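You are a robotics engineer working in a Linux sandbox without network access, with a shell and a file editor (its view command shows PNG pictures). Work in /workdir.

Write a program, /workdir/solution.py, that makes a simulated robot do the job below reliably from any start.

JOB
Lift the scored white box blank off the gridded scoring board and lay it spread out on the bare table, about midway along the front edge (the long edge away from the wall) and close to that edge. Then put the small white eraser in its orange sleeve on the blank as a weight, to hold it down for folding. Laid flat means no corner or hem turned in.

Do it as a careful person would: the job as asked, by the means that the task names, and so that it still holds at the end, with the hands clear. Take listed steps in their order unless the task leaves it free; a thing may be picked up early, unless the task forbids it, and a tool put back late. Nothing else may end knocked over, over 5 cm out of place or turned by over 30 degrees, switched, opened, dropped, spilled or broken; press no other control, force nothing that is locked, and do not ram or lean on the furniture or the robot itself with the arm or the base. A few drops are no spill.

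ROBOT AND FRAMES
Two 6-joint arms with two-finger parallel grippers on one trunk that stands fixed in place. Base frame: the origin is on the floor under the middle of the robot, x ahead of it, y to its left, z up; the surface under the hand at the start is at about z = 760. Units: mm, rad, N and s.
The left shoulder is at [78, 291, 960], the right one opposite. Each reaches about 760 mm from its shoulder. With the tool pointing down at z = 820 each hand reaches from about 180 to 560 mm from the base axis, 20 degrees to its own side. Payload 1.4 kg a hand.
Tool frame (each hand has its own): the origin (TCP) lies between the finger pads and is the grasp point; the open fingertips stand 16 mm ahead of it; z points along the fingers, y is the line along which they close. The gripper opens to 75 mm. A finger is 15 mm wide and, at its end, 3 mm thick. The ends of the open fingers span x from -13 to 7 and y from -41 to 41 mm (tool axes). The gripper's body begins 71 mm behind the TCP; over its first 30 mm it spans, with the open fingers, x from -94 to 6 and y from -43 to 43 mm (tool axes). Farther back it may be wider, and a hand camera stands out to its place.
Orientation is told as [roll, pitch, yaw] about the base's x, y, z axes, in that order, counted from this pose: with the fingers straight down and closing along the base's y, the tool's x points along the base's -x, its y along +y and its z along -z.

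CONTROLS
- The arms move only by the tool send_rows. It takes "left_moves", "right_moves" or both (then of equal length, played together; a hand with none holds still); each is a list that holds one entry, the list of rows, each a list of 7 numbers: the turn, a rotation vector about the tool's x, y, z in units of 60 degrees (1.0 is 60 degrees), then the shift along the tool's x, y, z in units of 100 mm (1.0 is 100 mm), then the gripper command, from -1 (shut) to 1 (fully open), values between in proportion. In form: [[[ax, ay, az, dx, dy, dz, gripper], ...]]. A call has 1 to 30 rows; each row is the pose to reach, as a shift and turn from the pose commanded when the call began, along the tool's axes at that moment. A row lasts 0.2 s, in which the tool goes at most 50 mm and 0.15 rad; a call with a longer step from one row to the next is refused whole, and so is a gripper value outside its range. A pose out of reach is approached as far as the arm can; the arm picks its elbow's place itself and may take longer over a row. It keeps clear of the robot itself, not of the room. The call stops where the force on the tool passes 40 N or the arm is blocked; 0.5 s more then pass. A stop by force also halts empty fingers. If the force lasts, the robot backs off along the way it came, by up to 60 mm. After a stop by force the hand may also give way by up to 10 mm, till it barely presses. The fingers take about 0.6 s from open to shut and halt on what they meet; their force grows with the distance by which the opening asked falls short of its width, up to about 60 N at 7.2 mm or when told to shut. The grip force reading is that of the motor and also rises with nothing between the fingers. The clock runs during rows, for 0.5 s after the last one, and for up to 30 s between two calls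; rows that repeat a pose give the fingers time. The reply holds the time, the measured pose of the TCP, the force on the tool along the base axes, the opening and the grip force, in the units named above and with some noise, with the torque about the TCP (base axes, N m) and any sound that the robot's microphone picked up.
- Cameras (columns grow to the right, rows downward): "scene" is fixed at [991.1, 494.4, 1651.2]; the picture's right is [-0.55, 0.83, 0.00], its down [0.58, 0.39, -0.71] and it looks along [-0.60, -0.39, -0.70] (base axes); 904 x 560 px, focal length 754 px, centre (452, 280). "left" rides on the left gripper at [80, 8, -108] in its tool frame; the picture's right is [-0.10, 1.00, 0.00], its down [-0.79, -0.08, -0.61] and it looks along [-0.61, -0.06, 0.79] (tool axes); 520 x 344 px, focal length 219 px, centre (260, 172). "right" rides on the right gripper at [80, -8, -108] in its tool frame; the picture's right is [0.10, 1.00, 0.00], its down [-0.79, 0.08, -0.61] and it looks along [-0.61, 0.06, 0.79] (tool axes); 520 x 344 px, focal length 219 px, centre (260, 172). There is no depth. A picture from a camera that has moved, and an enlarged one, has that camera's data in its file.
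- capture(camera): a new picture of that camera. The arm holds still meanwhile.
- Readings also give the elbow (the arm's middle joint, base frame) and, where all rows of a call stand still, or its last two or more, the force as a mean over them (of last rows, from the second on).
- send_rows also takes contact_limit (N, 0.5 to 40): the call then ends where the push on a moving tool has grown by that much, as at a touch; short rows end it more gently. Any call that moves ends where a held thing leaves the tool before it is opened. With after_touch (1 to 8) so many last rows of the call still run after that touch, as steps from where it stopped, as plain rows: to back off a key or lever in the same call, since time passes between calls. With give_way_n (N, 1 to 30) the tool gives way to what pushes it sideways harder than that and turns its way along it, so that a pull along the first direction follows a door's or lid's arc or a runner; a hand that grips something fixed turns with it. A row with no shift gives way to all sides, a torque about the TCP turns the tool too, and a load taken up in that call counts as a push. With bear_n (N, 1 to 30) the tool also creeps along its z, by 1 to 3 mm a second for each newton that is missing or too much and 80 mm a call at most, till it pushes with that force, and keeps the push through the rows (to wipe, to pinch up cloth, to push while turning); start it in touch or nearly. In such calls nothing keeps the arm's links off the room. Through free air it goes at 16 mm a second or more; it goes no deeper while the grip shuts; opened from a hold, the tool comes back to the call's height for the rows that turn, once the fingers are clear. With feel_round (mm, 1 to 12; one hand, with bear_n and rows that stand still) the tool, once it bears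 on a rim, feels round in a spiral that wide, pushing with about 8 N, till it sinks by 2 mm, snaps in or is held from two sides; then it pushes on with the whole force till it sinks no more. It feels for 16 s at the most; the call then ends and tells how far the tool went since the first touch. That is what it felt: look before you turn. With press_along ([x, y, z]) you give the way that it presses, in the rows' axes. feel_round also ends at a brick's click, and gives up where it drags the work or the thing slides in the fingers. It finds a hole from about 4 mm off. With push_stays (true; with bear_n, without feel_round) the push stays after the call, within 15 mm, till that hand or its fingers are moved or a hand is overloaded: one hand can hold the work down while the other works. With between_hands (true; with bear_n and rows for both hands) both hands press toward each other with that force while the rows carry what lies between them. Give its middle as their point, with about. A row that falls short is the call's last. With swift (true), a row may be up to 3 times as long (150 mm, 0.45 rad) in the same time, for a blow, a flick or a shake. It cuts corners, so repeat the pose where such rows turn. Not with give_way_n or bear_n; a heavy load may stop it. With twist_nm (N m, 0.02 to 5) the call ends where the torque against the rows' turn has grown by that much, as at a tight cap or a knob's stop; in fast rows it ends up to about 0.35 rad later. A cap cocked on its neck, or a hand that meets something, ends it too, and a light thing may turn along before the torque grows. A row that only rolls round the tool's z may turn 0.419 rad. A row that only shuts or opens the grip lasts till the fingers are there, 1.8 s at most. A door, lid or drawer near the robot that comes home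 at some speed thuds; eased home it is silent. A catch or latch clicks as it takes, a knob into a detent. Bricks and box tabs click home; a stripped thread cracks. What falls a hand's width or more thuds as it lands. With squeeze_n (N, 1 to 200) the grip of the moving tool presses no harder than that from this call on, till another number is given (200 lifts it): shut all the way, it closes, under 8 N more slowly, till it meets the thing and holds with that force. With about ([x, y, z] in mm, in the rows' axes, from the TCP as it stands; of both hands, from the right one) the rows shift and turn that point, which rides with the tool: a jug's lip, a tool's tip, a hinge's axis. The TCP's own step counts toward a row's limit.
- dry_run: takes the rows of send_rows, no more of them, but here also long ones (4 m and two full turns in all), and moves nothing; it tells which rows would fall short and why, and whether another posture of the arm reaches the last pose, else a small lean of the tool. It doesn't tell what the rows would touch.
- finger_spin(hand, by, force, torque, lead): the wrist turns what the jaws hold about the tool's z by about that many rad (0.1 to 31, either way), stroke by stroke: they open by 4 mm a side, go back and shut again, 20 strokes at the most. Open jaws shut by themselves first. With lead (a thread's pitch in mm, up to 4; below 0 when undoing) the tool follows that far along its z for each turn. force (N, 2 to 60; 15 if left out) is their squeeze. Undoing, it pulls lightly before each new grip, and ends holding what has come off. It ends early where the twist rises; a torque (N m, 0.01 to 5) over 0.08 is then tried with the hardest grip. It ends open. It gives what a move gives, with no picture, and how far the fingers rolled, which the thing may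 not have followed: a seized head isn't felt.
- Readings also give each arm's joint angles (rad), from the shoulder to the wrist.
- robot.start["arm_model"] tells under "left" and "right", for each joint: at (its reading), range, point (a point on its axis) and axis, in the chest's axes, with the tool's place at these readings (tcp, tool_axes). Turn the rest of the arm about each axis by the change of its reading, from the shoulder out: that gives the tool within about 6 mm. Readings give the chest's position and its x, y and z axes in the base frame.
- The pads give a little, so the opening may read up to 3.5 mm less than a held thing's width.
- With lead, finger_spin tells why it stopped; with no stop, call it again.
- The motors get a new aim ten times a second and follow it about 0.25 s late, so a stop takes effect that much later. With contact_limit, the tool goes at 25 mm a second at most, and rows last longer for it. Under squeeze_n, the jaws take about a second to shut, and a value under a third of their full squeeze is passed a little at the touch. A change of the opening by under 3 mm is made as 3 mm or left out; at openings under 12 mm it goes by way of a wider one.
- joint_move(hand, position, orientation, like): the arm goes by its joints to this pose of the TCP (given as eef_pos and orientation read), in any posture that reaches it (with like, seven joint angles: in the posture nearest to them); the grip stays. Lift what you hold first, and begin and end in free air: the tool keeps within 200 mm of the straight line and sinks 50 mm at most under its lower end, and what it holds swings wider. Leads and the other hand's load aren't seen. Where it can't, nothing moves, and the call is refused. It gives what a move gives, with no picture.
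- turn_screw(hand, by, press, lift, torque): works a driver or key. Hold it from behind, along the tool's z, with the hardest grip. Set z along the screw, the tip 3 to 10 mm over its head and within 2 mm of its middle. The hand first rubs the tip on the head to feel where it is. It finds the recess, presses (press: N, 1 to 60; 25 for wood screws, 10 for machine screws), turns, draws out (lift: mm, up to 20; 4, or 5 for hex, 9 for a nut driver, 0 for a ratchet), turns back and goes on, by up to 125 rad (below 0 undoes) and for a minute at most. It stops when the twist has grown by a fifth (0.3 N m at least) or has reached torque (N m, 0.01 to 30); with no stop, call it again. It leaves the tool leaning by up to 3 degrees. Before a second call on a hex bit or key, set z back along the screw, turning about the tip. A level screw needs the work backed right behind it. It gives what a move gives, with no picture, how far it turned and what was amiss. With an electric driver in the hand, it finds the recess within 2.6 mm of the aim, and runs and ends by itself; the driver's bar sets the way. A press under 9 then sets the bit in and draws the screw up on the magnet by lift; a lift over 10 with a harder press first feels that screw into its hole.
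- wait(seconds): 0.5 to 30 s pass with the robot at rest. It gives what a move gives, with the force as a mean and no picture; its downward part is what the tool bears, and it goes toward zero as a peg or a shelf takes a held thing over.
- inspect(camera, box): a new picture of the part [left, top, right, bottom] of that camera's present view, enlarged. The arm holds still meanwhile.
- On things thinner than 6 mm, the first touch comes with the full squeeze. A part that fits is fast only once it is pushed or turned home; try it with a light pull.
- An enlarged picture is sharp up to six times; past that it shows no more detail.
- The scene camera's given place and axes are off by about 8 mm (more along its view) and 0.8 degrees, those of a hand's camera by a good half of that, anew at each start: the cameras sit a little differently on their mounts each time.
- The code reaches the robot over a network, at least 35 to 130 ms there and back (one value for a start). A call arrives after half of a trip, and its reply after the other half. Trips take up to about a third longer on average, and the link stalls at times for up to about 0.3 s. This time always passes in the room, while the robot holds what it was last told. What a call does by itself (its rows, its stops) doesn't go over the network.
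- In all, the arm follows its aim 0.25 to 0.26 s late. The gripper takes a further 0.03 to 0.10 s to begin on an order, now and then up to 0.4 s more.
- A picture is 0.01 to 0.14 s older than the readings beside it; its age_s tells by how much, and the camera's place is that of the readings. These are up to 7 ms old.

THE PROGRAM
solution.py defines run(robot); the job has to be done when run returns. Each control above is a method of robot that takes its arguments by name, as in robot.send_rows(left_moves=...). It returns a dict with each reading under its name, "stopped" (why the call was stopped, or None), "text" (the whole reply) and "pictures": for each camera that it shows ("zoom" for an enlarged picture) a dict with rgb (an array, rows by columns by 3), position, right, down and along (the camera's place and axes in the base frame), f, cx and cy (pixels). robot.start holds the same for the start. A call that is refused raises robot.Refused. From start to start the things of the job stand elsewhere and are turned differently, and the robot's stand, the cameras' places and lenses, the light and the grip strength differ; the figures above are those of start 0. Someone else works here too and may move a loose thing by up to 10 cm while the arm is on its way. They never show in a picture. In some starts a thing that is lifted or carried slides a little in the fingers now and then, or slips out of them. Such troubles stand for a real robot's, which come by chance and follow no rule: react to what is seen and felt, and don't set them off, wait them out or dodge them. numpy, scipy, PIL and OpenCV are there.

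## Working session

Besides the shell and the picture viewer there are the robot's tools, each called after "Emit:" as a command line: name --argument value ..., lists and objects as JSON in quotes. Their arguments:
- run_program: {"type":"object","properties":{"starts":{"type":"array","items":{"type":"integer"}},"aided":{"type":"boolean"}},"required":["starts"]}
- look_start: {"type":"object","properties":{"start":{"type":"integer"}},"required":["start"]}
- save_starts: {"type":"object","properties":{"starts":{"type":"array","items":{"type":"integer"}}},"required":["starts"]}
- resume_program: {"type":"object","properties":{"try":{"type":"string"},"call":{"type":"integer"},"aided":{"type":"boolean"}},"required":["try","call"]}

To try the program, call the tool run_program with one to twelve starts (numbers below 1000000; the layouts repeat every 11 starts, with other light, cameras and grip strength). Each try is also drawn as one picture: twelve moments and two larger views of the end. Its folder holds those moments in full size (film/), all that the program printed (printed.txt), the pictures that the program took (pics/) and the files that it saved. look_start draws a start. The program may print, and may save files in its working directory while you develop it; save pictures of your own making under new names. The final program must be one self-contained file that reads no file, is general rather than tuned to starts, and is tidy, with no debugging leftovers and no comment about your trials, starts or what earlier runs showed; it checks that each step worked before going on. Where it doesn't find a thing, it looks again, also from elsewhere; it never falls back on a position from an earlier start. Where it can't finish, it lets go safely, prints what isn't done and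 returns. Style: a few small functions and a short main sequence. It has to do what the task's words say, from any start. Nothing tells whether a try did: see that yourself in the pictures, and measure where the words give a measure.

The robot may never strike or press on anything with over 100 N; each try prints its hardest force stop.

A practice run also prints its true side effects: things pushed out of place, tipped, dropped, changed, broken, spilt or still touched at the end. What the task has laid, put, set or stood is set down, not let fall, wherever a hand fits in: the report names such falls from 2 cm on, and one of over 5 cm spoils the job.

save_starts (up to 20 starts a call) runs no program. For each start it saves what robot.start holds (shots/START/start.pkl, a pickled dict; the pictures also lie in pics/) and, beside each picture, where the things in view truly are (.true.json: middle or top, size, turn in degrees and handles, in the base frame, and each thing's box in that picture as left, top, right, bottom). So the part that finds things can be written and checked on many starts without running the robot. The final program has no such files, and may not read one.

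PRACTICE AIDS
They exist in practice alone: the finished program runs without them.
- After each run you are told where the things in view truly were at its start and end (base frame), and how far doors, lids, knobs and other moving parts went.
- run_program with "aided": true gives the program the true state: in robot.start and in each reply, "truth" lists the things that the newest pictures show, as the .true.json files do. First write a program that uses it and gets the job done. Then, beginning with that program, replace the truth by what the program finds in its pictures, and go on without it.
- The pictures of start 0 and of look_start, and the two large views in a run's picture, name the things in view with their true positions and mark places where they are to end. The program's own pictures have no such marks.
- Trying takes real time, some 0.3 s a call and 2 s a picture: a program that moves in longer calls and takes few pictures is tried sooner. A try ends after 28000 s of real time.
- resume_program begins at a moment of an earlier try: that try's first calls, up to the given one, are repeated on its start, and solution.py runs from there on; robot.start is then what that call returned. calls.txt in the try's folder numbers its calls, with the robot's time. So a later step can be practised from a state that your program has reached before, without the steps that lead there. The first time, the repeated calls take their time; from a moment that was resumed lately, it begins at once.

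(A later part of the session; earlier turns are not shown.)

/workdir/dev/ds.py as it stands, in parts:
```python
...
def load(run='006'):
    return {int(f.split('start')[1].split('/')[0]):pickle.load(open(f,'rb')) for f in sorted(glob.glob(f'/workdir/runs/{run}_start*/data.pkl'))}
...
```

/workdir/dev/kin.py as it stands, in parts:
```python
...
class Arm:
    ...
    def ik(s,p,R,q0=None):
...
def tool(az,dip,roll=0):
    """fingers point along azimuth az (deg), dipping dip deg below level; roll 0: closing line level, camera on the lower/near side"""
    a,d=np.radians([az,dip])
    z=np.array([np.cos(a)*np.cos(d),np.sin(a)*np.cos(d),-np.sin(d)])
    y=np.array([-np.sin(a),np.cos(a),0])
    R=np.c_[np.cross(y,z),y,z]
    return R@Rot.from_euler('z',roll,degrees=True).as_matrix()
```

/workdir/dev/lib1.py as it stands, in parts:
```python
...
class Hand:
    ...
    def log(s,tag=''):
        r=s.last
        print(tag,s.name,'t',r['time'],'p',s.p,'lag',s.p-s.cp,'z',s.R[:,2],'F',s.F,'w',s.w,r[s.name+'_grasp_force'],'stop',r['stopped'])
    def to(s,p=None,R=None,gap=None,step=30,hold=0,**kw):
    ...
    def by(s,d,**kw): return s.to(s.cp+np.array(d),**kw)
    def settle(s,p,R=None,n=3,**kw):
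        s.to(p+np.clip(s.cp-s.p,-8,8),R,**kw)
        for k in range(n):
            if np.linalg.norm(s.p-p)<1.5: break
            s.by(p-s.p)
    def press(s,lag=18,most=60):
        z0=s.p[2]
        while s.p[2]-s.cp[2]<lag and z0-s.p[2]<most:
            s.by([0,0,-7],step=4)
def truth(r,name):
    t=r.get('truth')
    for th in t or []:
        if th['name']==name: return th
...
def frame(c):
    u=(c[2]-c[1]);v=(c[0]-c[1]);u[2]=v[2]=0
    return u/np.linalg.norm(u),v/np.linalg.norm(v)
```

View /tmp/m0.png

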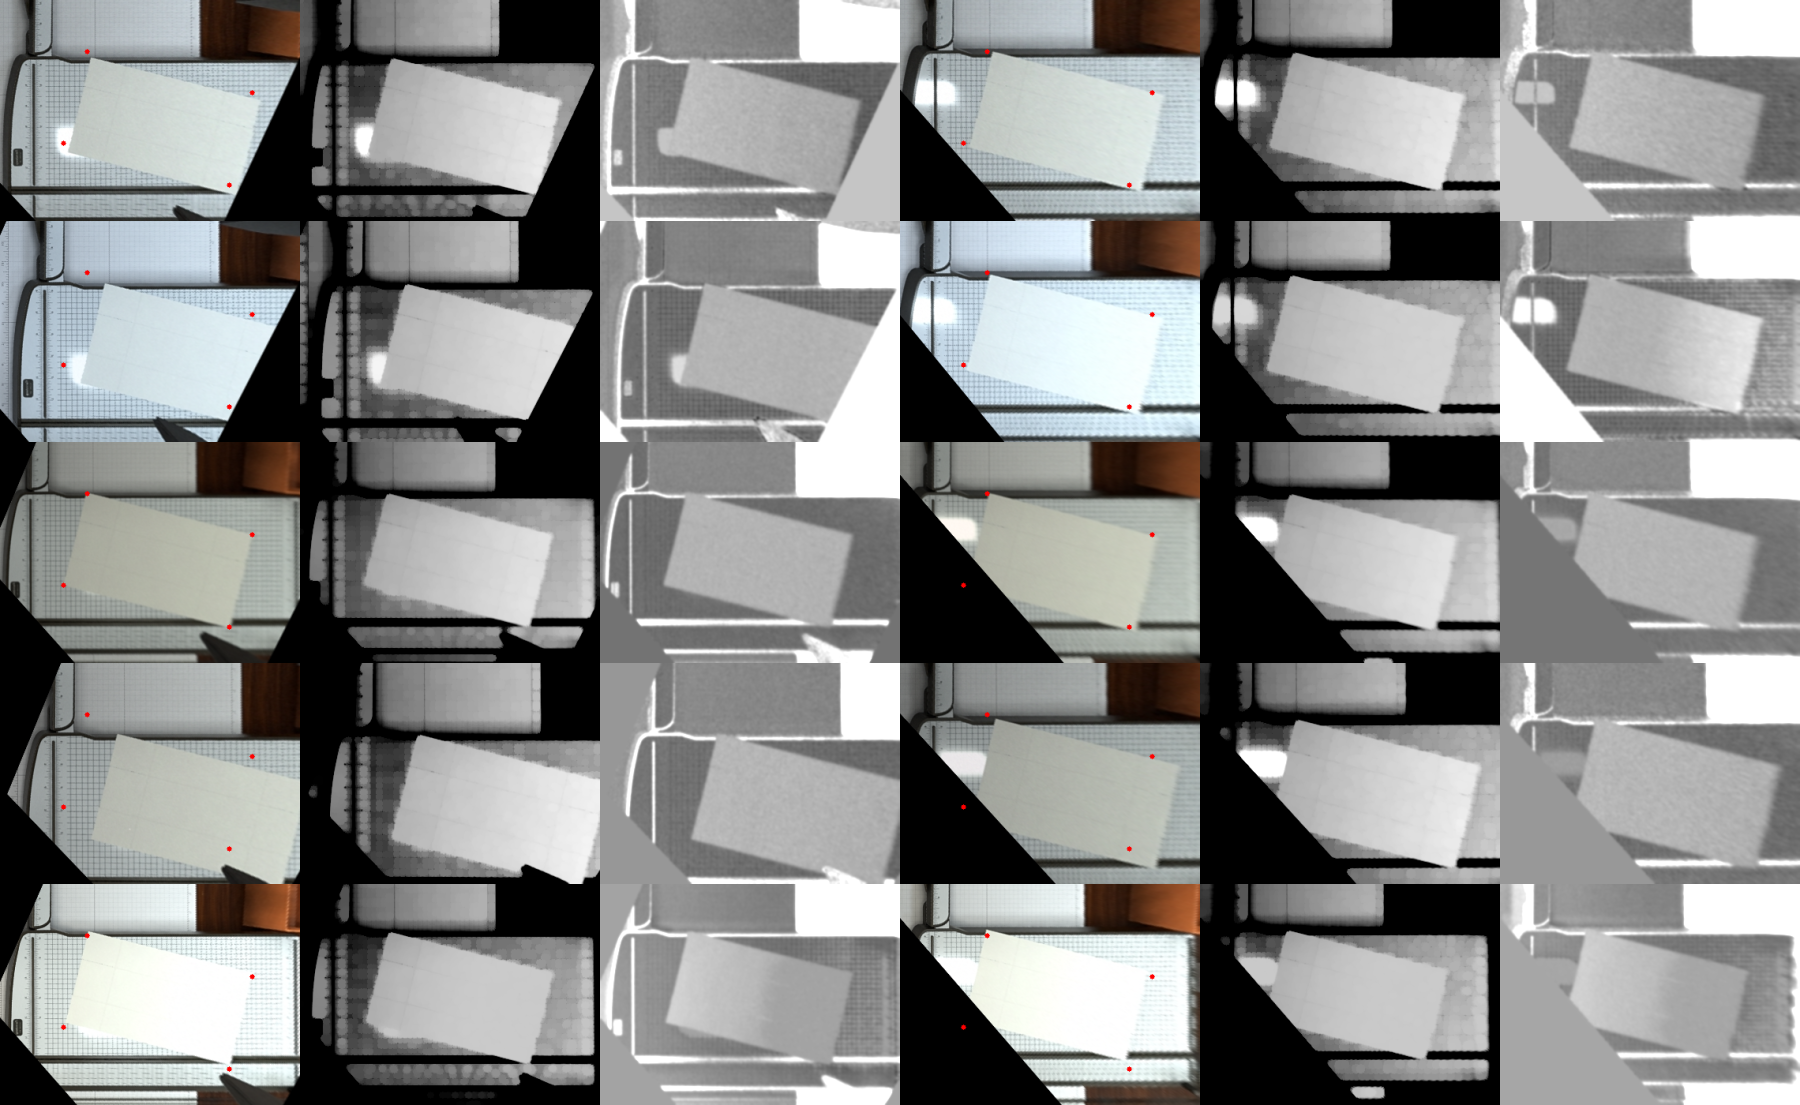

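```bash
cd /workdir; ls; ls runs dev; cat dev/lib1.py; cat dev/e4.py
```

```text
dev
pics
runs
shots
solution.py
start0
dev:
an1.py
ds.py
e1.py
e2.py
e3.py
e4.py
e5.py
kin.py
lib0.py
lib1.py
mont.py
vis.py

runs:
002_start0
003_start0
004_start0
005_start0
006_start11
006_start12
006_start13
006_start14
006_start15
006_start16
006_start17
006_start18
006_start19
006_start20
006_start21
import numpy as np, pickle, json, cv2
from scipy.spatial.transform import Rotation as Rot
np.set_printoptions(precision=2,suppress=True,linewidth=160)
DOWN=np.diag([-1.,1,-1]);UP=np.array([0,0,1.])
def tool(az,dip,roll=0):
    a,d=np.radians([az,dip])
    z=np.array([np.cos(a)*np.cos(d),np.sin(a)*np.cos(d),-np.sin(d)])
    y=np.array([-np.sin(a),np.cos(a),0])
    return np.c_[np.cross(y,z),y,z]@Rot.from_euler('z',roll,degrees=True).as_matrix()
class Hand:
    def __init__(s,robot,name):
        s.robot=robot;s.name=name;s.read(robot.start);s.cp=s.p.copy();s.cR=s.R.copy();s.gap=75 if s.w>70 else s.w
    def read(s,r):
        s.last=r
        s.p=np.array(r[s.name+'_eef_pos']);s.R=Rot.from_euler('xyz',r[s.name+'_orientation']).as_matrix()@DOWN
        s.F=np.array(r[s.name+'_ft_force']);s.w=r[s.name+'_grip_width']
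        return r
    def log(s,tag=''):
        r=s.last
        print(tag,s.name,'t',r['time'],'p',s.p,'lag',s.p-s.cp,'z',s.R[:,2],'F',s.F,'w',s.w,r[s.name+'_grasp_force'],'stop',r['stopped'])
    def to(s,p=None,R=None,gap=None,step=30,hold=0,**kw):
        p=s.cp if p is None else np.array(p,float);R=s.cR if R is None else R
        if gap is not None: s.gap=gap
        d=s.cR.T@(p-s.cp);w=Rot.from_matrix(s.cR.T@R).as_rotvec()
        n=int(min(30-hold,max(1,np.ceil(np.linalg.norm(d)/step),np.ceil(np.linalg.norm(w)/0.12))))
        rows=[[*(w*k/n/(np.pi/3)),*(d*k/n/100),s.gap/37.5-1] for k in list(range(1,n+1))+[n]*hold]
        rows=[[float(v) for v in r] for r in rows]
        r=s.read(s.robot.send_rows(**{s.name+'_moves':[rows]},**kw))
        s.cp,s.cR=p,R
        if r['stopped']: s.cp,s.cR=s.p.copy(),s.R.copy();s.log('STOPPED')
        return r
    def by(s,d,**kw): return s.to(s.cp+np.array(d),**kw)
    def settle(s,p,R=None,n=3,**kw):
        s.to(p+np.clip(s.cp-s.p,-8,8),R,**kw)
        for k in range(n):
            if np.linalg.norm(s.p-p)<1.5: break
            s.by(p-s.p)
    def press(s,lag=18,most=60):
        z0=s.p[2]
        while s.p[2]-s.cp[2]<lag and z0-s.p[2]<most:
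            s.by([0,0,-7],step=4)
def truth(r,name):
    t=r.get('truth')
    for th in t or []:
        if th['name']==name: return th
def show(robot,tag=''):
    r=robot.capture(camera='scene')
    b=truth(r,'white box blank');bo=truth(r,'scoring board')
    print('   TRUTH',tag,b and (b['own_corners'],b['top_z'],b['lies_open']),bo and (bo['centre'],bo['yaw']))
    return np.array(b['own_corners'])
def frame(c):
    u=(c[2]-c[1]);v=(c[0]-c[1]);u[2]=v[2]=0
    return u/np.linalg.norm(u),v/np.linalg.norm(v)
def run(robot):
    H=Hand(robot,'right')
    c=np.array(truth(robot.start,'white box blank')['own_corners']);u,v=frame(c)
    P=c[1]+35*u+75*v
    T=tool(45,32,90)
    H.to([c[1][0]-130,-80,950],T,gap=0);H.log()
    H.settle(P-16*T[:,2]+[0,0,25],T);H.log()
    H.press();H.log('press');zt=H.p[2]
    show(robot)
    robot.capture(camera='right')
    H.by([0,-58,0],step=6);H.log('drag')
    show(robot)
    robot.capture(camera='right')
    H.by([0,0,60]);H.log()
    c=show(robot);u,v=frame(c)
    robot.capture(camera='right')
    G=c[1]+30*u+24*v
    fw=np.array([np.cos(np.radians(45)),np.sin(np.radians(45)),0])
    gap=26
    # TCP with the lower fingertip 10 mm under the blank's level
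    tcp=G-16*T[:,2]+gap/2*T[:,1];tcp[2]=zt-10+gap/2*T[2,1]
    H.to(tcp-55*fw+[0,0,45],gap=gap);H.log()
    H.settle(tcp-50*fw);H.log('low')
    robot.capture(camera='right');show(robot)
    H.by(25*fw,step=8);H.log()
    robot.capture(camera='right')
    H.settle(tcp,step=8);H.log('in')
    robot.capture(camera='right');show(robot)
    robot.inspect(camera='scene',box=[150,330,450,560])
    H.by([0,0,12],gap=0,step=3,hold=3);H.log('shut')
    robot.capture(camera='right');show(robot)
    robot.inspect(camera='scene',box=[150,330,450,560])
    H.by([0,0,50],step=10);H.log('lift')
    robot.capture(camera='right');show(robot)
    H.by([0,0,60],R=tool(45,5,90),step=10);H.log('lift')
    robot.capture(camera='right');show(robot)
```

```bash
cd /workdir; cat dev/vis.py; cat dev/ds.py; cat dev/kin.py; cat dev/e5.py; cat dev/mont.py
```

```text
import numpy as np, cv2
from scipy.spatial.transform import Rotation as Rot
from scipy.optimize import least_squares
from scipy.ndimage import map_coordinates, gaussian_filter1d
BLANK=np.array([216.,120.])
def unit(v): return v/np.linalg.norm(v,axis=-1,keepdims=True)
class View:
    def __init__(s,pic):
        s.rgb=np.ascontiguousarray(pic['rgb']);s.pos=np.array(pic['position'],float)
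        s.axes=Rot.from_matrix(np.c_[pic['right'],pic['down'],pic['along']]).as_matrix()
        s.f=pic['f'];s.c=np.array([pic['cx'],pic['cy']])-0.5
    def rays(s,px):
        px=(np.asarray(px,float)-s.c)/s.f
        return np.concatenate([px,np.ones_like(px[...,:1])],-1)@s.axes.T
    def on_plane(s,px,z):
        d=s.rays(px);return s.pos+d*(z-s.pos[2])/d[...,2:]
    def pixels(s,P):
        q=(np.asarray(P,float)-s.pos)@s.axes
        return s.c+s.f*q[...,:2]/np.maximum(q[...,2:],1e-6)
    def turn(s,R,pivot):
        s.axes=R@s.axes;s.pos=pivot+R@(s.pos-pivot)
    def top(s,x0,x1,y0,y1,z,res=1.,img=None):
        X,Y=np.meshgrid(np.arange(x0,x1,res),np.arange(y0,y1,res))
        m=s.pixels(np.dstack([X,Y,np.full_like(X,z)])).astype(np.float32)
        return cv2.remap(s.rgb if img is None else img,m[...,0],m[...,1],cv2.INTER_LINEAR)
def axes_error(views):
    mid,half=[],[]
    for v in views:
        L=cv2.createLineSegmentDetector().detect(cv2.cvtColor(v.rgb,cv2.COLOR_RGB2GRAY))[0].reshape(-1,2,2)
        L=L[np.linalg.norm(L[:,0]-L[:,1],axis=1)>12]
        a,b=v.rays(L[:,0]),v.rays(L[:,1]);mid.append((a+b)/2);half.append((a-b)/2*v.f)
    mid,half=np.vstack(mid),np.vstack(half);ln=np.linalg.norm(half,axis=1)
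    n=np.cross(mid,half)
    def miss(w):
        R=Rot.from_rotvec(w).as_matrix()
        along=(R@mid.T)
        return (np.abs(R@n.T)/np.sqrt(np.maximum((mid**2).sum(1)-along**2,1e-3))).min(-2)
    rng=np.radians(np.arange(-9,9.1,1.5))
    W=np.stack(np.meshgrid(rng,rng,rng),-1).reshape(-1,3);W=W[np.linalg.norm(W,axis=1)<np.radians(10.5)]
    sc=np.exp(-(miss(W)/(0.3+0.02*ln))**2)@np.sqrt(ln)
    best=None
    for w in W[np.argsort(-sc)[:4]]:
        for k in (0.012,0.004):
            r=least_squares(lambda w:miss(w)/(0.15+k*ln),w,loss='cauchy');w=r.x
        if best is None or r.cost<best.cost: best=r
    return Rot.from_rotvec(best.x)
def corners(x,y,a,size=BLANK):
    u,v=np.array([np.cos(a),np.sin(a)]),np.array([-np.sin(a),np.cos(a)])
    return np.array([x,y])+np.array([[-1,1],[-1,-1],[1,-1],[1,1]])*size/2@np.array([u,v])
def paleness(top):
    """high on plain warm-white card, low on the grid"""
    t=np.log(top.astype(np.float32)+8)
    g=cv2.morphologyEx(cv2.GaussianBlur(t.mean(2),(0,0),0.6),cv2.MORPH_OPEN,cv2.getStructuringElement(cv2.MORPH_ELLIPSE,(9,9)))
    warm=cv2.GaussianBlur(t[...,0]-t[...,2],(0,0),1.2)
    return g,warm
import pickle,numpy as np,cv2,glob
def load(run='006'):
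    return {int(f.split('start')[1].split('/')[0]):pickle.load(open(f,'rb')) for f in sorted(glob.glob(f'/workdir/runs/{run}_start*/data.pkl'))}
def mont(ims,cols,w,out='/tmp/m0.png'):
    ims=[cv2.resize(np.ascontiguousarray(i if i.ndim==3 else np.dstack([i]*3)).astype(np.uint8),(w,int(i.shape[0]*w/i.shape[1])),interpolation=cv2.INTER_AREA if i.shape[1]>w else cv2.INTER_CUBIC) for i in ims]
    h=max(i.shape[0] for i in ims);W=np.zeros((h*((len(ims)+cols-1)//cols),cols*w,3),np.uint8)
    for j,i in enumerate(ims): W[(j//cols)*h:(j//cols)*h+i.shape[0],(j%cols)*w:(j%cols+1)*w]=i
    cv2.imwrite(out,W[...,::-1])
def tr(d,name):
    for t in d['truth']:
        if t['name']==name: return t
import numpy as np, pickle
from scipy.spatial.transform import Rotation as Rot
from scipy.optimize import least_squares
DOWN=np.diag([-1.,1,-1])
class Arm:
    def __init__(s,start,hand):
        m=start['arm_model'][hand]
        s.at=np.array(m['at']);s.rng=np.array(m['range']);s.pt=np.array(m['point']);s.ax=np.array(m['axis'])
        s.tcp=np.array(m['tcp']);s.R=np.array(m['tool_axes']).T
        s.c=np.array(start['chest position'])
    def fk(s,q,all=False):
        R=np.eye(3);t=np.zeros(3);pts=[]
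        for i in range(7):
            pts.append(R@s.pt[i]+t+s.c)
            if i==2: continue
            r=Rot.from_rotvec(s.ax[i]/np.linalg.norm(s.ax[i])*(q[i]-s.at[i])).as_matrix()
            t=t+R@(s.pt[i]-r@s.pt[i]);R=R@r
        p=R@s.tcp+t+s.c
        if all: return p,R@s.R,np.array(pts)
        return p,R@s.R
    def ik(s,p,R,q0=None):
        idx=[0,1,3,4,5,6]
        q0=s.at if q0 is None else q0
        def f(x):
            q=np.zeros(7);q[idx]=x
            a,b=s.fk(q)
            return np.r_[a-p,200*Rot.from_matrix(b@R.T).as_rotvec()]
        r=least_squares(f,np.clip(q0[idx],s.rng[idx,0]+1e-3,s.rng[idx,1]-1e-3),bounds=(s.rng[idx,0],s.rng[idx,1]))
        q=np.zeros(7);q[idx]=r.x
        return q,np.linalg.norm(r.fun)
def tool(az,dip,roll=0):
    """fingers point along azimuth az (deg), dipping dip deg below level; roll 0: closing line level, camera on the lower/near side"""
    a,d=np.radians([az,dip])
    z=np.array([np.cos(a)*np.cos(d),np.sin(a)*np.cos(d),-np.sin(d)])
    y=np.array([-np.sin(a),np.cos(a),0])
    R=np.c_[np.cross(y,z),y,z]
    return R@Rot.from_euler('z',roll,degrees=True).as_matrix()
def run(robot):
    R=Hand(robot,'right');L=Hand(robot,'left');D={}
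    def snap(tag,cam,box=None):
        r=robot.inspect(camera=cam,box=box) if box else robot.capture(camera=cam)
        D[tag]=dict(pic=r['pictures']['zoom' if box else cam],truth=r['truth'],R=(R.p,R.R),L=(L.p,L.R))
    c=np.array(truth(robot.start,'white box blank')['own_corners']);u,v=frame(c)
    e=np.array(truth(robot.start,'eraser')['centre'])
    L.to([300,500,1060],tool(80,70),step=45);snap('endL','left')
    R.to([300,-500,1060],tool(-80,70),step=45);snap('endR','right')
    L.to([480,290,1000],tool(0,70),step=45);snap('erA','left')
    L.to([min(e[0],540),e[1],880],tool(0,85),step=45);snap('erB','left')
    L.to([300,400,1000],tool(0,90),step=45)
    R.to([520,-40,1000],tool(25,70),step=45);snap('A','right');snap('Az','right',[130,0,390,172])
    R.to([520,-100,940],tool(55,30,90),step=45);snap('B','right');snap('Bz','right',[0,0,330,218])
    T=tool(45,30,90)
    R.to(c[1]+[-30,-40,90],T);snap('C','right')
    pickle.dump(D,open('data.pkl','wb'))
import sys
from PIL import Image, ImageDraw
# mont.py out cols width files...
out,cols,w=sys.argv[1],int(sys.argv[2]),int(sys.argv[3]);fs=sys.argv[4:]
ims=[Image.open(f).convert('RGB') for f in fs]
ims=[im.resize((w,int(im.height*w/im.width)),Image.LANCZOS) for im in ims]
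h=max(i.height for i in ims)
W=Image.new('RGB',(cols*w,h*((len(ims)+cols-1)//cols)))
for j,im in enumerate(ims):
    ImageDraw.Draw(im).text((3,3),'/'.join(fs[j].split('/')[-3:]),fill=(255,0,255))
    W.paste(im,((j%cols)*w,(j//cols)*h))
W.save(out)
```

View /workdir/start0/pics/000_scene.png

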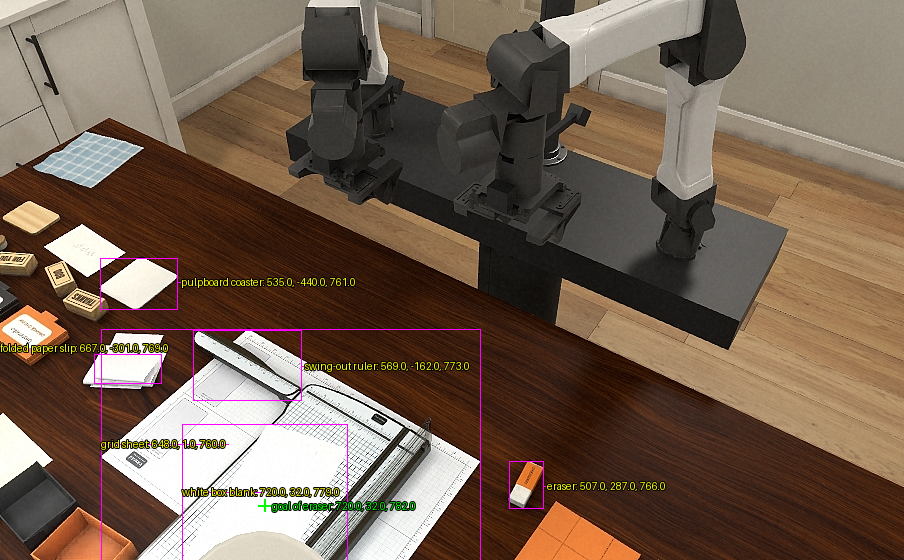

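```bash
cd /workdir; ls shots/0 shots/0/* | head -30; python dev/mont.py /tmp/m0.png 3 600 $(for i in 0 1 2 3 4 5 6 7 8 9 10; do ls shots/$i/pics/*scene.png 2>/dev/null || ls pics/*$i*scene.png; done | head -11); cat dev/an1.py
```

```text
shots/0/start.pkl

shots/0:
pics
start.pkl

shots/0/pics:
000_left.json
000_left.png
000_left.true.json
000_right.json
000_right.png
000_right.true.json
000_scene.json
000_scene.png
000_scene.true.json
from kin import *
import sys
np.set_printoptions(precision=1,suppress=True,linewidth=190)
s=pickle.load(open('../shots/0/start.pkl','rb'))
A=Arm(s,'right')
D=pickle.load(open(sys.argv[1],'rb'))
i6=[0,1,3,4,5,6]
for d in D:
    qc,e=A.ik(d['cp'],d['cR'],d['q']);qm,e=A.ik(d['p'],d['R'],d['q'])
    print(d['t'],d['cp'],d['p']-d['cp'],'F',d['F'],'lag mrad',(1000*(qc-qm))[i6].round().astype(int),'q',(1000*qm[i6]).round().astype(int), round(np.linalg.norm(A.fk(d['q'])[0]-d['p']),1),d['stop'] or '')
```

View /tmp/m0.png

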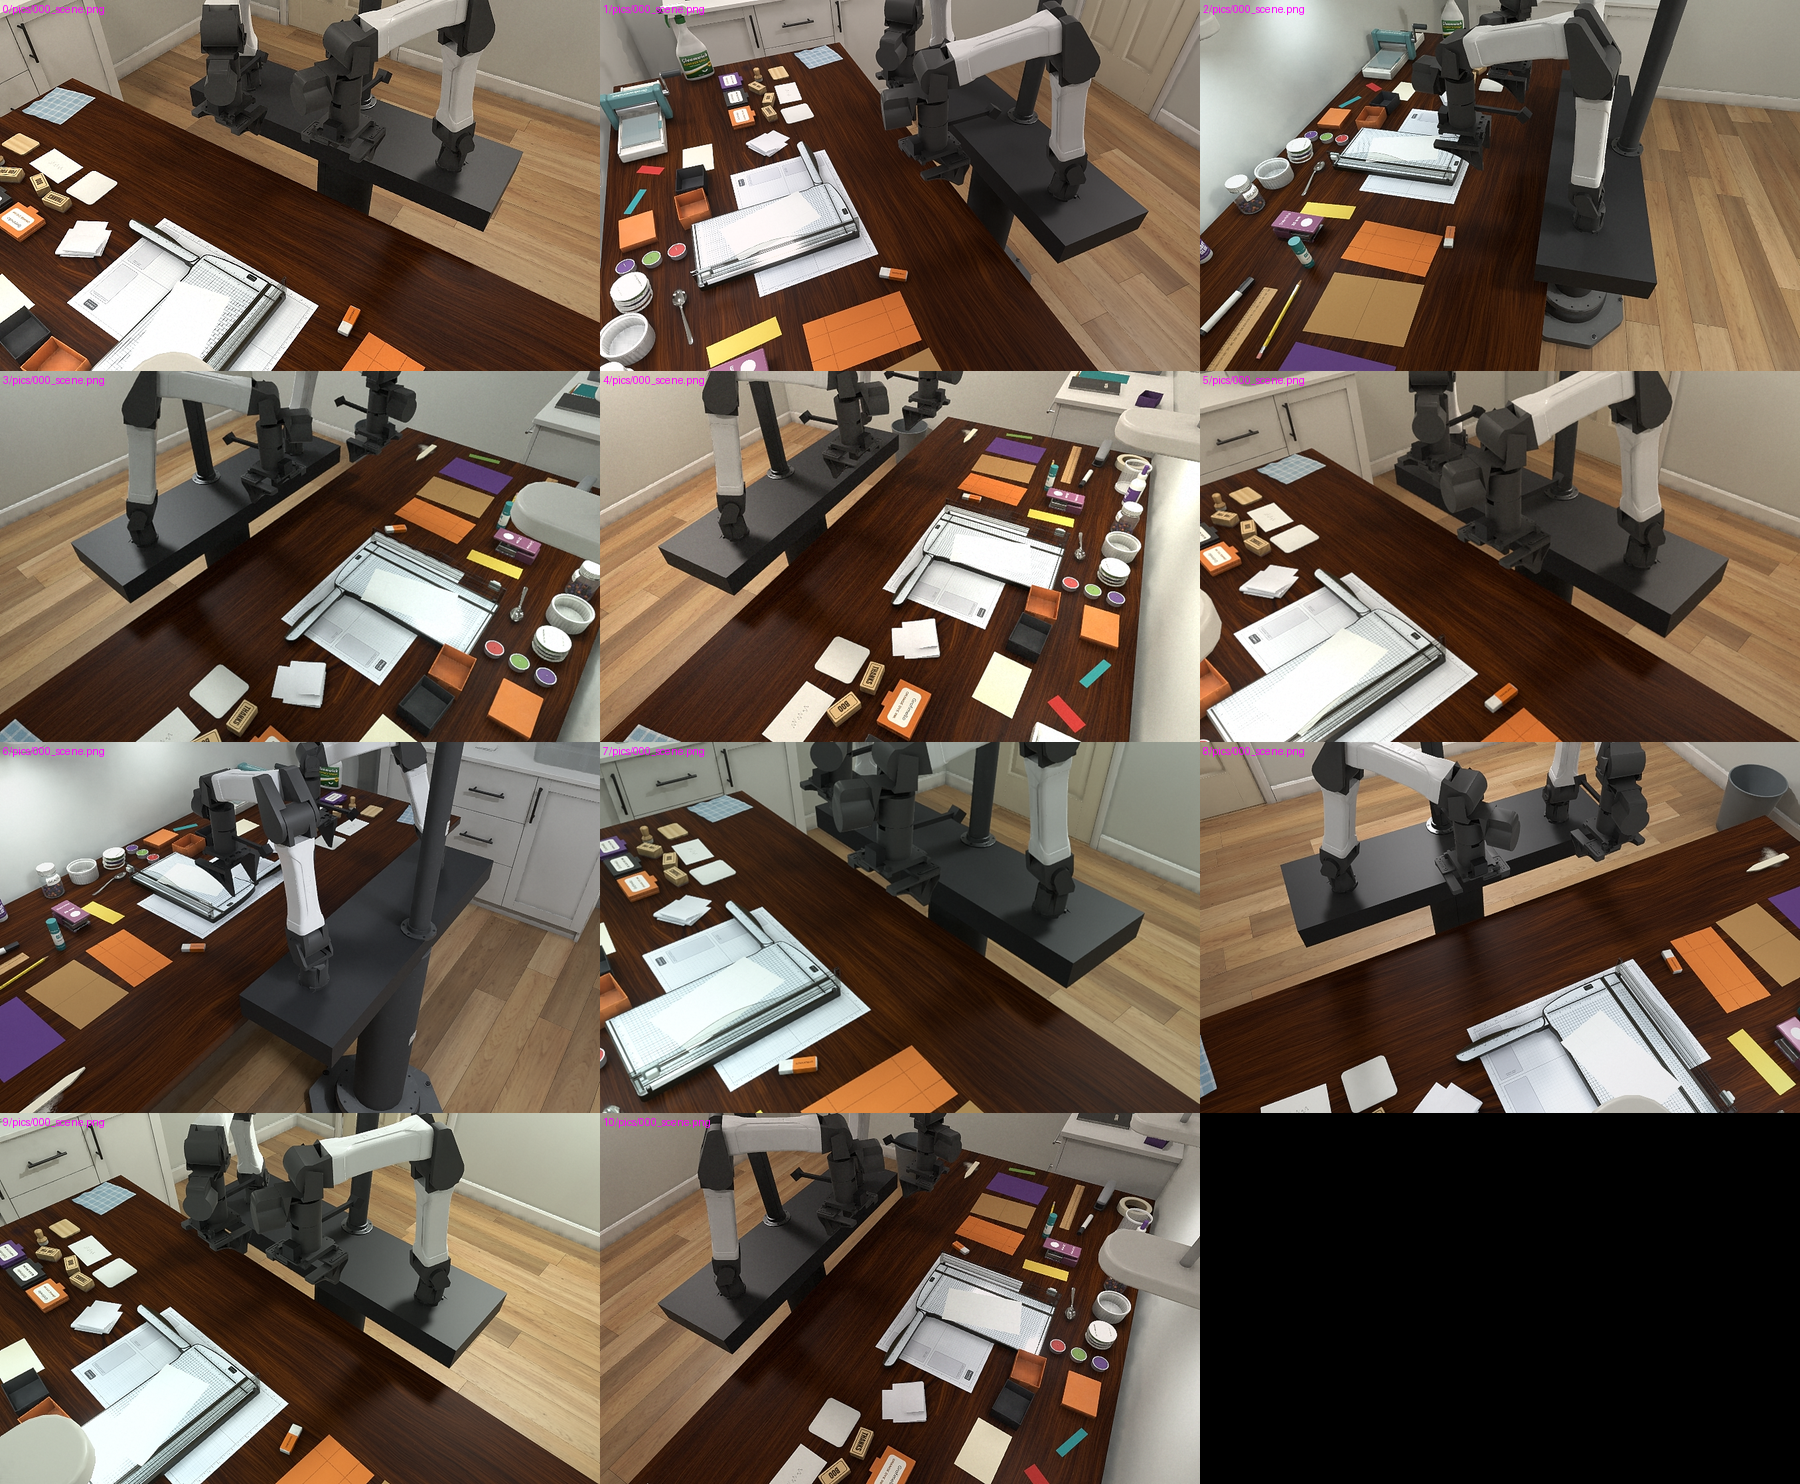

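```bash
cd /workdir/dev; cat > /tmp/t.py <<'E'
import sys;sys.path.insert(0,'/workdir/dev')
from kin import *
import json
np.set_printoptions(precision=2,suppress=True,linewidth=190)
s=pickle.load(open('../shots/0/start.pkl','rb'))
A=Arm(s,'right');print(A.rng.T)
for az in (105,120,135,150):
  for dip in (10,30,40):
    for p in ([260,-40,770],[360,-40,770],[360,10,770],[360,-40,900]):
        q=A.at
        for a in np.linspace(45,az,4): q,e=A.ik(np.array(p,float),tool(a,dip,90),q)
        print(az,dip,p,round(e,1),q[[0,1,3,4,5,6]])
for az in (45,55,65):
  for p in ([700,-70,779],[690,-80,779],[650,25,795],[670,35,795]):
        q,e=A.ik(np.array(p,float),tool(az,30,90));print(az,p,round(e,1),q[[0,1,3,4,5,6]])
T=json.load(open('../shots/0/pics/000_scene.true.json'))
for t in (T if isinstance(T,list) else T['things']):
    if t['name'] in('white box blank','eraser','table front strip','scoring board'): print(t)
E
python /tmp/t.py
```

```text
[[-2.58 -1.54  0.    0.03 -1.54  0.03 -2.06]
 [ 3.02  2.06  0.    3.05  1.54  3.11  2.06]]
105 10 [260, -40, 770] 0.0 [ 0.38  0.96  2.3  -0.71  0.21  0.59]
105 10 [360, -40, 770] 0.0 [0.29 1.08 1.72 0.2  0.18 0.14]
105 10 [360, 10, 770] 0.0 [ 0.4   1.1   1.8  -0.42  0.22  0.68]
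105 10 [360, -40, 900] 0.0 [0.29 0.72 1.76 0.52 0.18 0.14]
105 30 [260, -40, 770] 0.0 [ 0.44  0.72  2.28 -0.16  0.55  0.35]
105 30 [360, -40, 770] 0.0 [0.34 0.92 1.76 0.33 0.53 0.15]
105 30 [360, 10, 770] 0.0 [0.45 0.94 1.73 0.16 0.55 0.36]
105 30 [360, -40, 900] 0.0 [0.34 0.61 1.7  0.71 0.53 0.15]
105 40 [260, -40, 770] 0.0 [ 0.49  0.64  2.27 -0.03  0.73  0.35]
105 40 [360, -40, 770] 0.0 [0.38 0.86 1.76 0.39 0.71 0.18]
105 40 [360, 10, 770] 0.0 [0.49 0.89 1.69 0.29 0.73 0.34]
105 40 [360, -40, 900] 0.0 [0.38 0.57 1.65 0.78 0.71 0.18]
120 10 [260, -40, 770] 0.0 [ 0.41  1.11  1.72  0.87  0.21 -0.57]
120 10 [360, -40, 770] 3.3 [ 0.32  1.45  0.94  1.54  0.26 -0.81]
120 10 [360, 10, 770] 0.0 [ 0.43  1.44  0.92  1.29  0.2  -0.52]
120 10 [360, -40, 900] 12.0 [ 0.33  1.03  1.2   1.54  0.26 -0.65]
120 30 [260, -40, 770] 0.0 [ 0.47  0.83  1.96  0.44  0.53 -0.11]
120 30 [360, -40, 770] 0.0 [ 0.37  1.11  1.34  0.95  0.54 -0.31]
120 30 [360, 10, 770] 0.0 [ 0.47  1.14  1.28  0.82  0.53 -0.11]
120 30 [360, -40, 900] 0.0 [ 0.37  0.85  1.28  1.28  0.54 -0.31]
120 40 [260, -40, 770] 0.0 [ 0.52  0.74  2.01  0.4   0.7  -0.01]
120 40 [360, -40, 770] 0.0 [ 0.4   1.01  1.43  0.84  0.71 -0.19]
120 40 [360, 10, 770] 0.0 [ 0.5   1.06  1.34  0.77  0.7  -0.03]
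120 40 [360, -40, 900] 0.0 [ 0.4   0.77  1.31  1.2   0.71 -0.19]
135 10 [260, -40, 770] 2.8 [ 0.47  1.33  1.29  1.54  0.36 -1.05]
135 10 [360, -40, 770] 38.0 [ 0.38  1.42  0.92  1.54  0.4  -0.81]
135 10 [360, 10, 770] 32.5 [ 0.47  1.51  0.71  1.54  0.32 -0.67]
135 10 [360, -40, 900] 50.8 [ 0.38  1.02  1.17  1.54  0.36 -0.66]
135 30 [260, -40, 770] 0.0 [ 0.52  0.99  1.63  0.94  0.58 -0.5 ]
135 30 [360, -40, 770] 0.0 [ 0.41  1.37  0.83  1.5   0.63 -0.66]
135 30 [360, 10, 770] 0.0 [ 0.5   1.48  0.59  1.52  0.59 -0.52]
135 30 [360, -40, 900] 18.5 [ 0.41  0.98  1.05  1.54  0.62 -0.55]
135 40 [260, -40, 770] 0.0 [ 0.56  0.87  1.74  0.79  0.73 -0.34]
135 40 [360, -40, 770] 0.0 [ 0.45  1.2   1.05  1.26  0.76 -0.5 ]
135 40 [360, 10, 770] 0.0 [ 0.54  1.29  0.87  1.27  0.73 -0.38]
135 40 [360, -40, 900] 5.6 [ 0.45  0.96  0.99  1.54  0.76 -0.48]
150 10 [260, -40, 770] 30.5 [ 0.54  1.31  1.25  1.54  0.51 -1.03]
150 10 [360, -40, 770] 71.5 [ 0.43  1.38  0.94  1.54  0.54 -0.86]
150 10 [360, 10, 770] 69.7 [ 0.52  1.46  0.75  1.54  0.45 -0.73]
150 10 [360, -40, 900] 88.7 [ 0.44  1.    1.17  1.54  0.48 -0.71]
150 30 [260, -40, 770] 0.0 [ 0.58  1.15  1.32  1.33  0.69 -0.79]
150 30 [360, -40, 770] 28.5 [ 0.47  1.35  0.83  1.54  0.74 -0.79]
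150 30 [360, 10, 770] 32.3 [ 0.55  1.43  0.65  1.54  0.69 -0.66]
150 30 [360, -40, 900] 52.4 [ 0.47  0.95  1.08  1.54  0.72 -0.67]
150 40 [260, -40, 770] 0.0 [ 0.61  1.01  1.48  1.12  0.8  -0.62]
150 40 [360, -40, 770] 9.0 [ 0.5   1.34  0.77  1.54  0.86 -0.73]
150 40 [360, 10, 770] 15.8 [ 0.58  1.42  0.58  1.54  0.81 -0.6 ]
150 40 [360, -40, 900] 35.7 [ 0.5   0.94  1.02  1.54  0.84 -0.63]
45 [700, -70, 779] 0.0 [0.17 1.44 0.74 0.01 1.05 1.23]
45 [690, -80, 779] 0.0 [ 0.15  1.36  0.9  -0.07  1.03  1.22]
45 [650, 25, 795] 0.0 [ 0.35  1.26  1.07 -0.19  1.2   1.34]
45 [670, 35, 795] 0.0 [ 0.36  1.38  0.82 -0.05  1.2   1.35]
55 [700, -70, 779] 6.5 [0.15 1.67 0.24 0.33 0.9  1.1 ]
55 [690, -80, 779] 0.0 [0.13 1.59 0.4  0.29 0.88 1.07]
55 [650, 25, 795] 0.0 [0.32 1.36 0.83 0.   1.03 1.22]
55 [670, 35, 795] 0.1 [0.33 1.65 0.24 0.31 1.03 1.22]
65 [700, -70, 779] 26.6 [0.14 1.67 0.24 0.36 0.81 0.99]
65 [690, -80, 779] 19.2 [0.12 1.67 0.24 0.41 0.78 0.96]
65 [650, 25, 795] 2.9 [0.3  1.64 0.24 0.39 0.88 1.07]
65 [670, 35, 795] 18.6 [0.31 1.65 0.24 0.32 0.92 1.12]
{'name': 'white box blank', 'centre': [720.0, 32.0, 779.0], 'corners': [[839.0, 0.0, 779.0], [810.0, 117.0, 779.0], [600.0, 64.0, 779.0], [630.0, -52.0, 779.0]], 'top_z': 780.0, 'own_corners': [[600.0, 64.0, 779.0], [630.0, -52.0, 779.0], [839.0, 0.0, 779.0], [810.0, 117.0, 779.0]], 'lies_open': 1.0, 'box': [182, 424, 347, 560]}
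{'name': 'table front strip', 'top': [355.0, 0.0, 760.0], 'size': [1100.0, 240.0], 'yaw': -90.0}
{'name': 'eraser', 'centre': [507.0, 287.0, 766.0], 'size': [62.0, 22.0, 12.0], 'yaw': 5.0, 'tilt': 0, 'foot_top_z': [760.0, 772.0], 'box': [509, 461, 543, 508]}
```

```bash
cd /workdir/dev; cat > e6.py <<'E'
def az(a): return np.array([np.cos(np.radians(a)),np.sin(np.radians(a)),0])
def zoom(robot,P,half=130):
    pic=robot.start['pictures']['scene'];q=(np.array(P)-pic['position'])@np.c_[pic['right'],pic['down'],pic['along']]
    u,v=pic['cx']+pic['f']*q[0]/q[2],pic['cy']+pic['f']*q[1]/q[2]
    u=np.clip(u,half,904-half);v=np.clip(v,half*.62,560-half*.62)
    r=robot.inspect(camera='scene',box=[int(u-half),int(v-half*.62),int(u+half),int(v+half*.62)])
    b=truth(r,'white box blank')
    if b: print('   T',np.array(b['own_corners']).astype(int).tolist(),b['lies_open'])
    return b and np.array(b['own_corners'])
def run(robot):
    H=Hand(robot,'right');L=Hand(robot,'left')
    L.to([300,400,1000],tool(0,90),step=45)
    c=np.array(truth(robot.start,'white box blank')['own_corners']);u,v=frame(c)
    cen=c.mean(0);edge=cen[0]-485;mid=cen[1]-32;rim=cen[1]-86
    P=c[1]+40*u+72*v
    T=tool(45,32,90)
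    H.to([c[1][0]-130,-80,950],T,gap=0)
    H.settle(P-16*T[:,2]+[0,0,25],T)
    H.press();H.log('press');zt=H.p[2]
    H.by([0,-72,0],step=6);H.log('drag')
    H.by([0,0,60])
    c=zoom(robot,H.p);u,v=frame(c)
    G=c[1]+72*u+24*v
    fw=az(45);gap=26
    tcp=G-16*T[:,2]+gap/2*T[:,1];tcp[2]=zt-10+gap/2*T[2,1]
    H.to(tcp-70*fw+[0,0,45],gap=gap)
    H.settle(tcp-65*fw);H.log('low')
    zoom(robot,H.p)
    H.settle(tcp,step=8);H.log('in')
    zoom(robot,H.p)
    H.by([0,0,16],gap=0,step=4,hold=3);H.log('shut')
    zoom(robot,H.p)
    H.by([0,0,60],step=10);H.log('lift')
    zoom(robot,H.p)
    H.by([-20,0,70],step=15);H.log('lift')
    zoom(robot,H.p);robot.capture(camera='right')
    H.to([edge+260,mid-60,930],tool(80,30,90),step=20)
    zoom(robot,H.p)
    H.to([edge+130,mid-20,900],tool(120,32,90),step=20);H.log('over')
    zoom(robot,H.p);robot.capture(camera='right')
    H.to([edge+130,mid-30,830],step=12);H.log()
    zoom(robot,H.p)
    H.to([edge+130,mid-45,785],tool(120,38,90),step=8);H.log()
    zoom(robot,H.p);robot.capture(camera='right')
    H.press(14);H.log('down')
    zoom(robot,H.p)
    H.by([0,0,8],gap=16,hold=2);H.log('open')
    zoom(robot,H.p)
    H.by(-70*az(120)+[0,0,15],step=8);H.log('out')
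    zoom(robot,H.p)
    H.by([0,-60,120]);zoom(robot,[edge+100,mid,760])
E
cat lib1.py e6.py > ../solution.py
```

```text
(no output)
```

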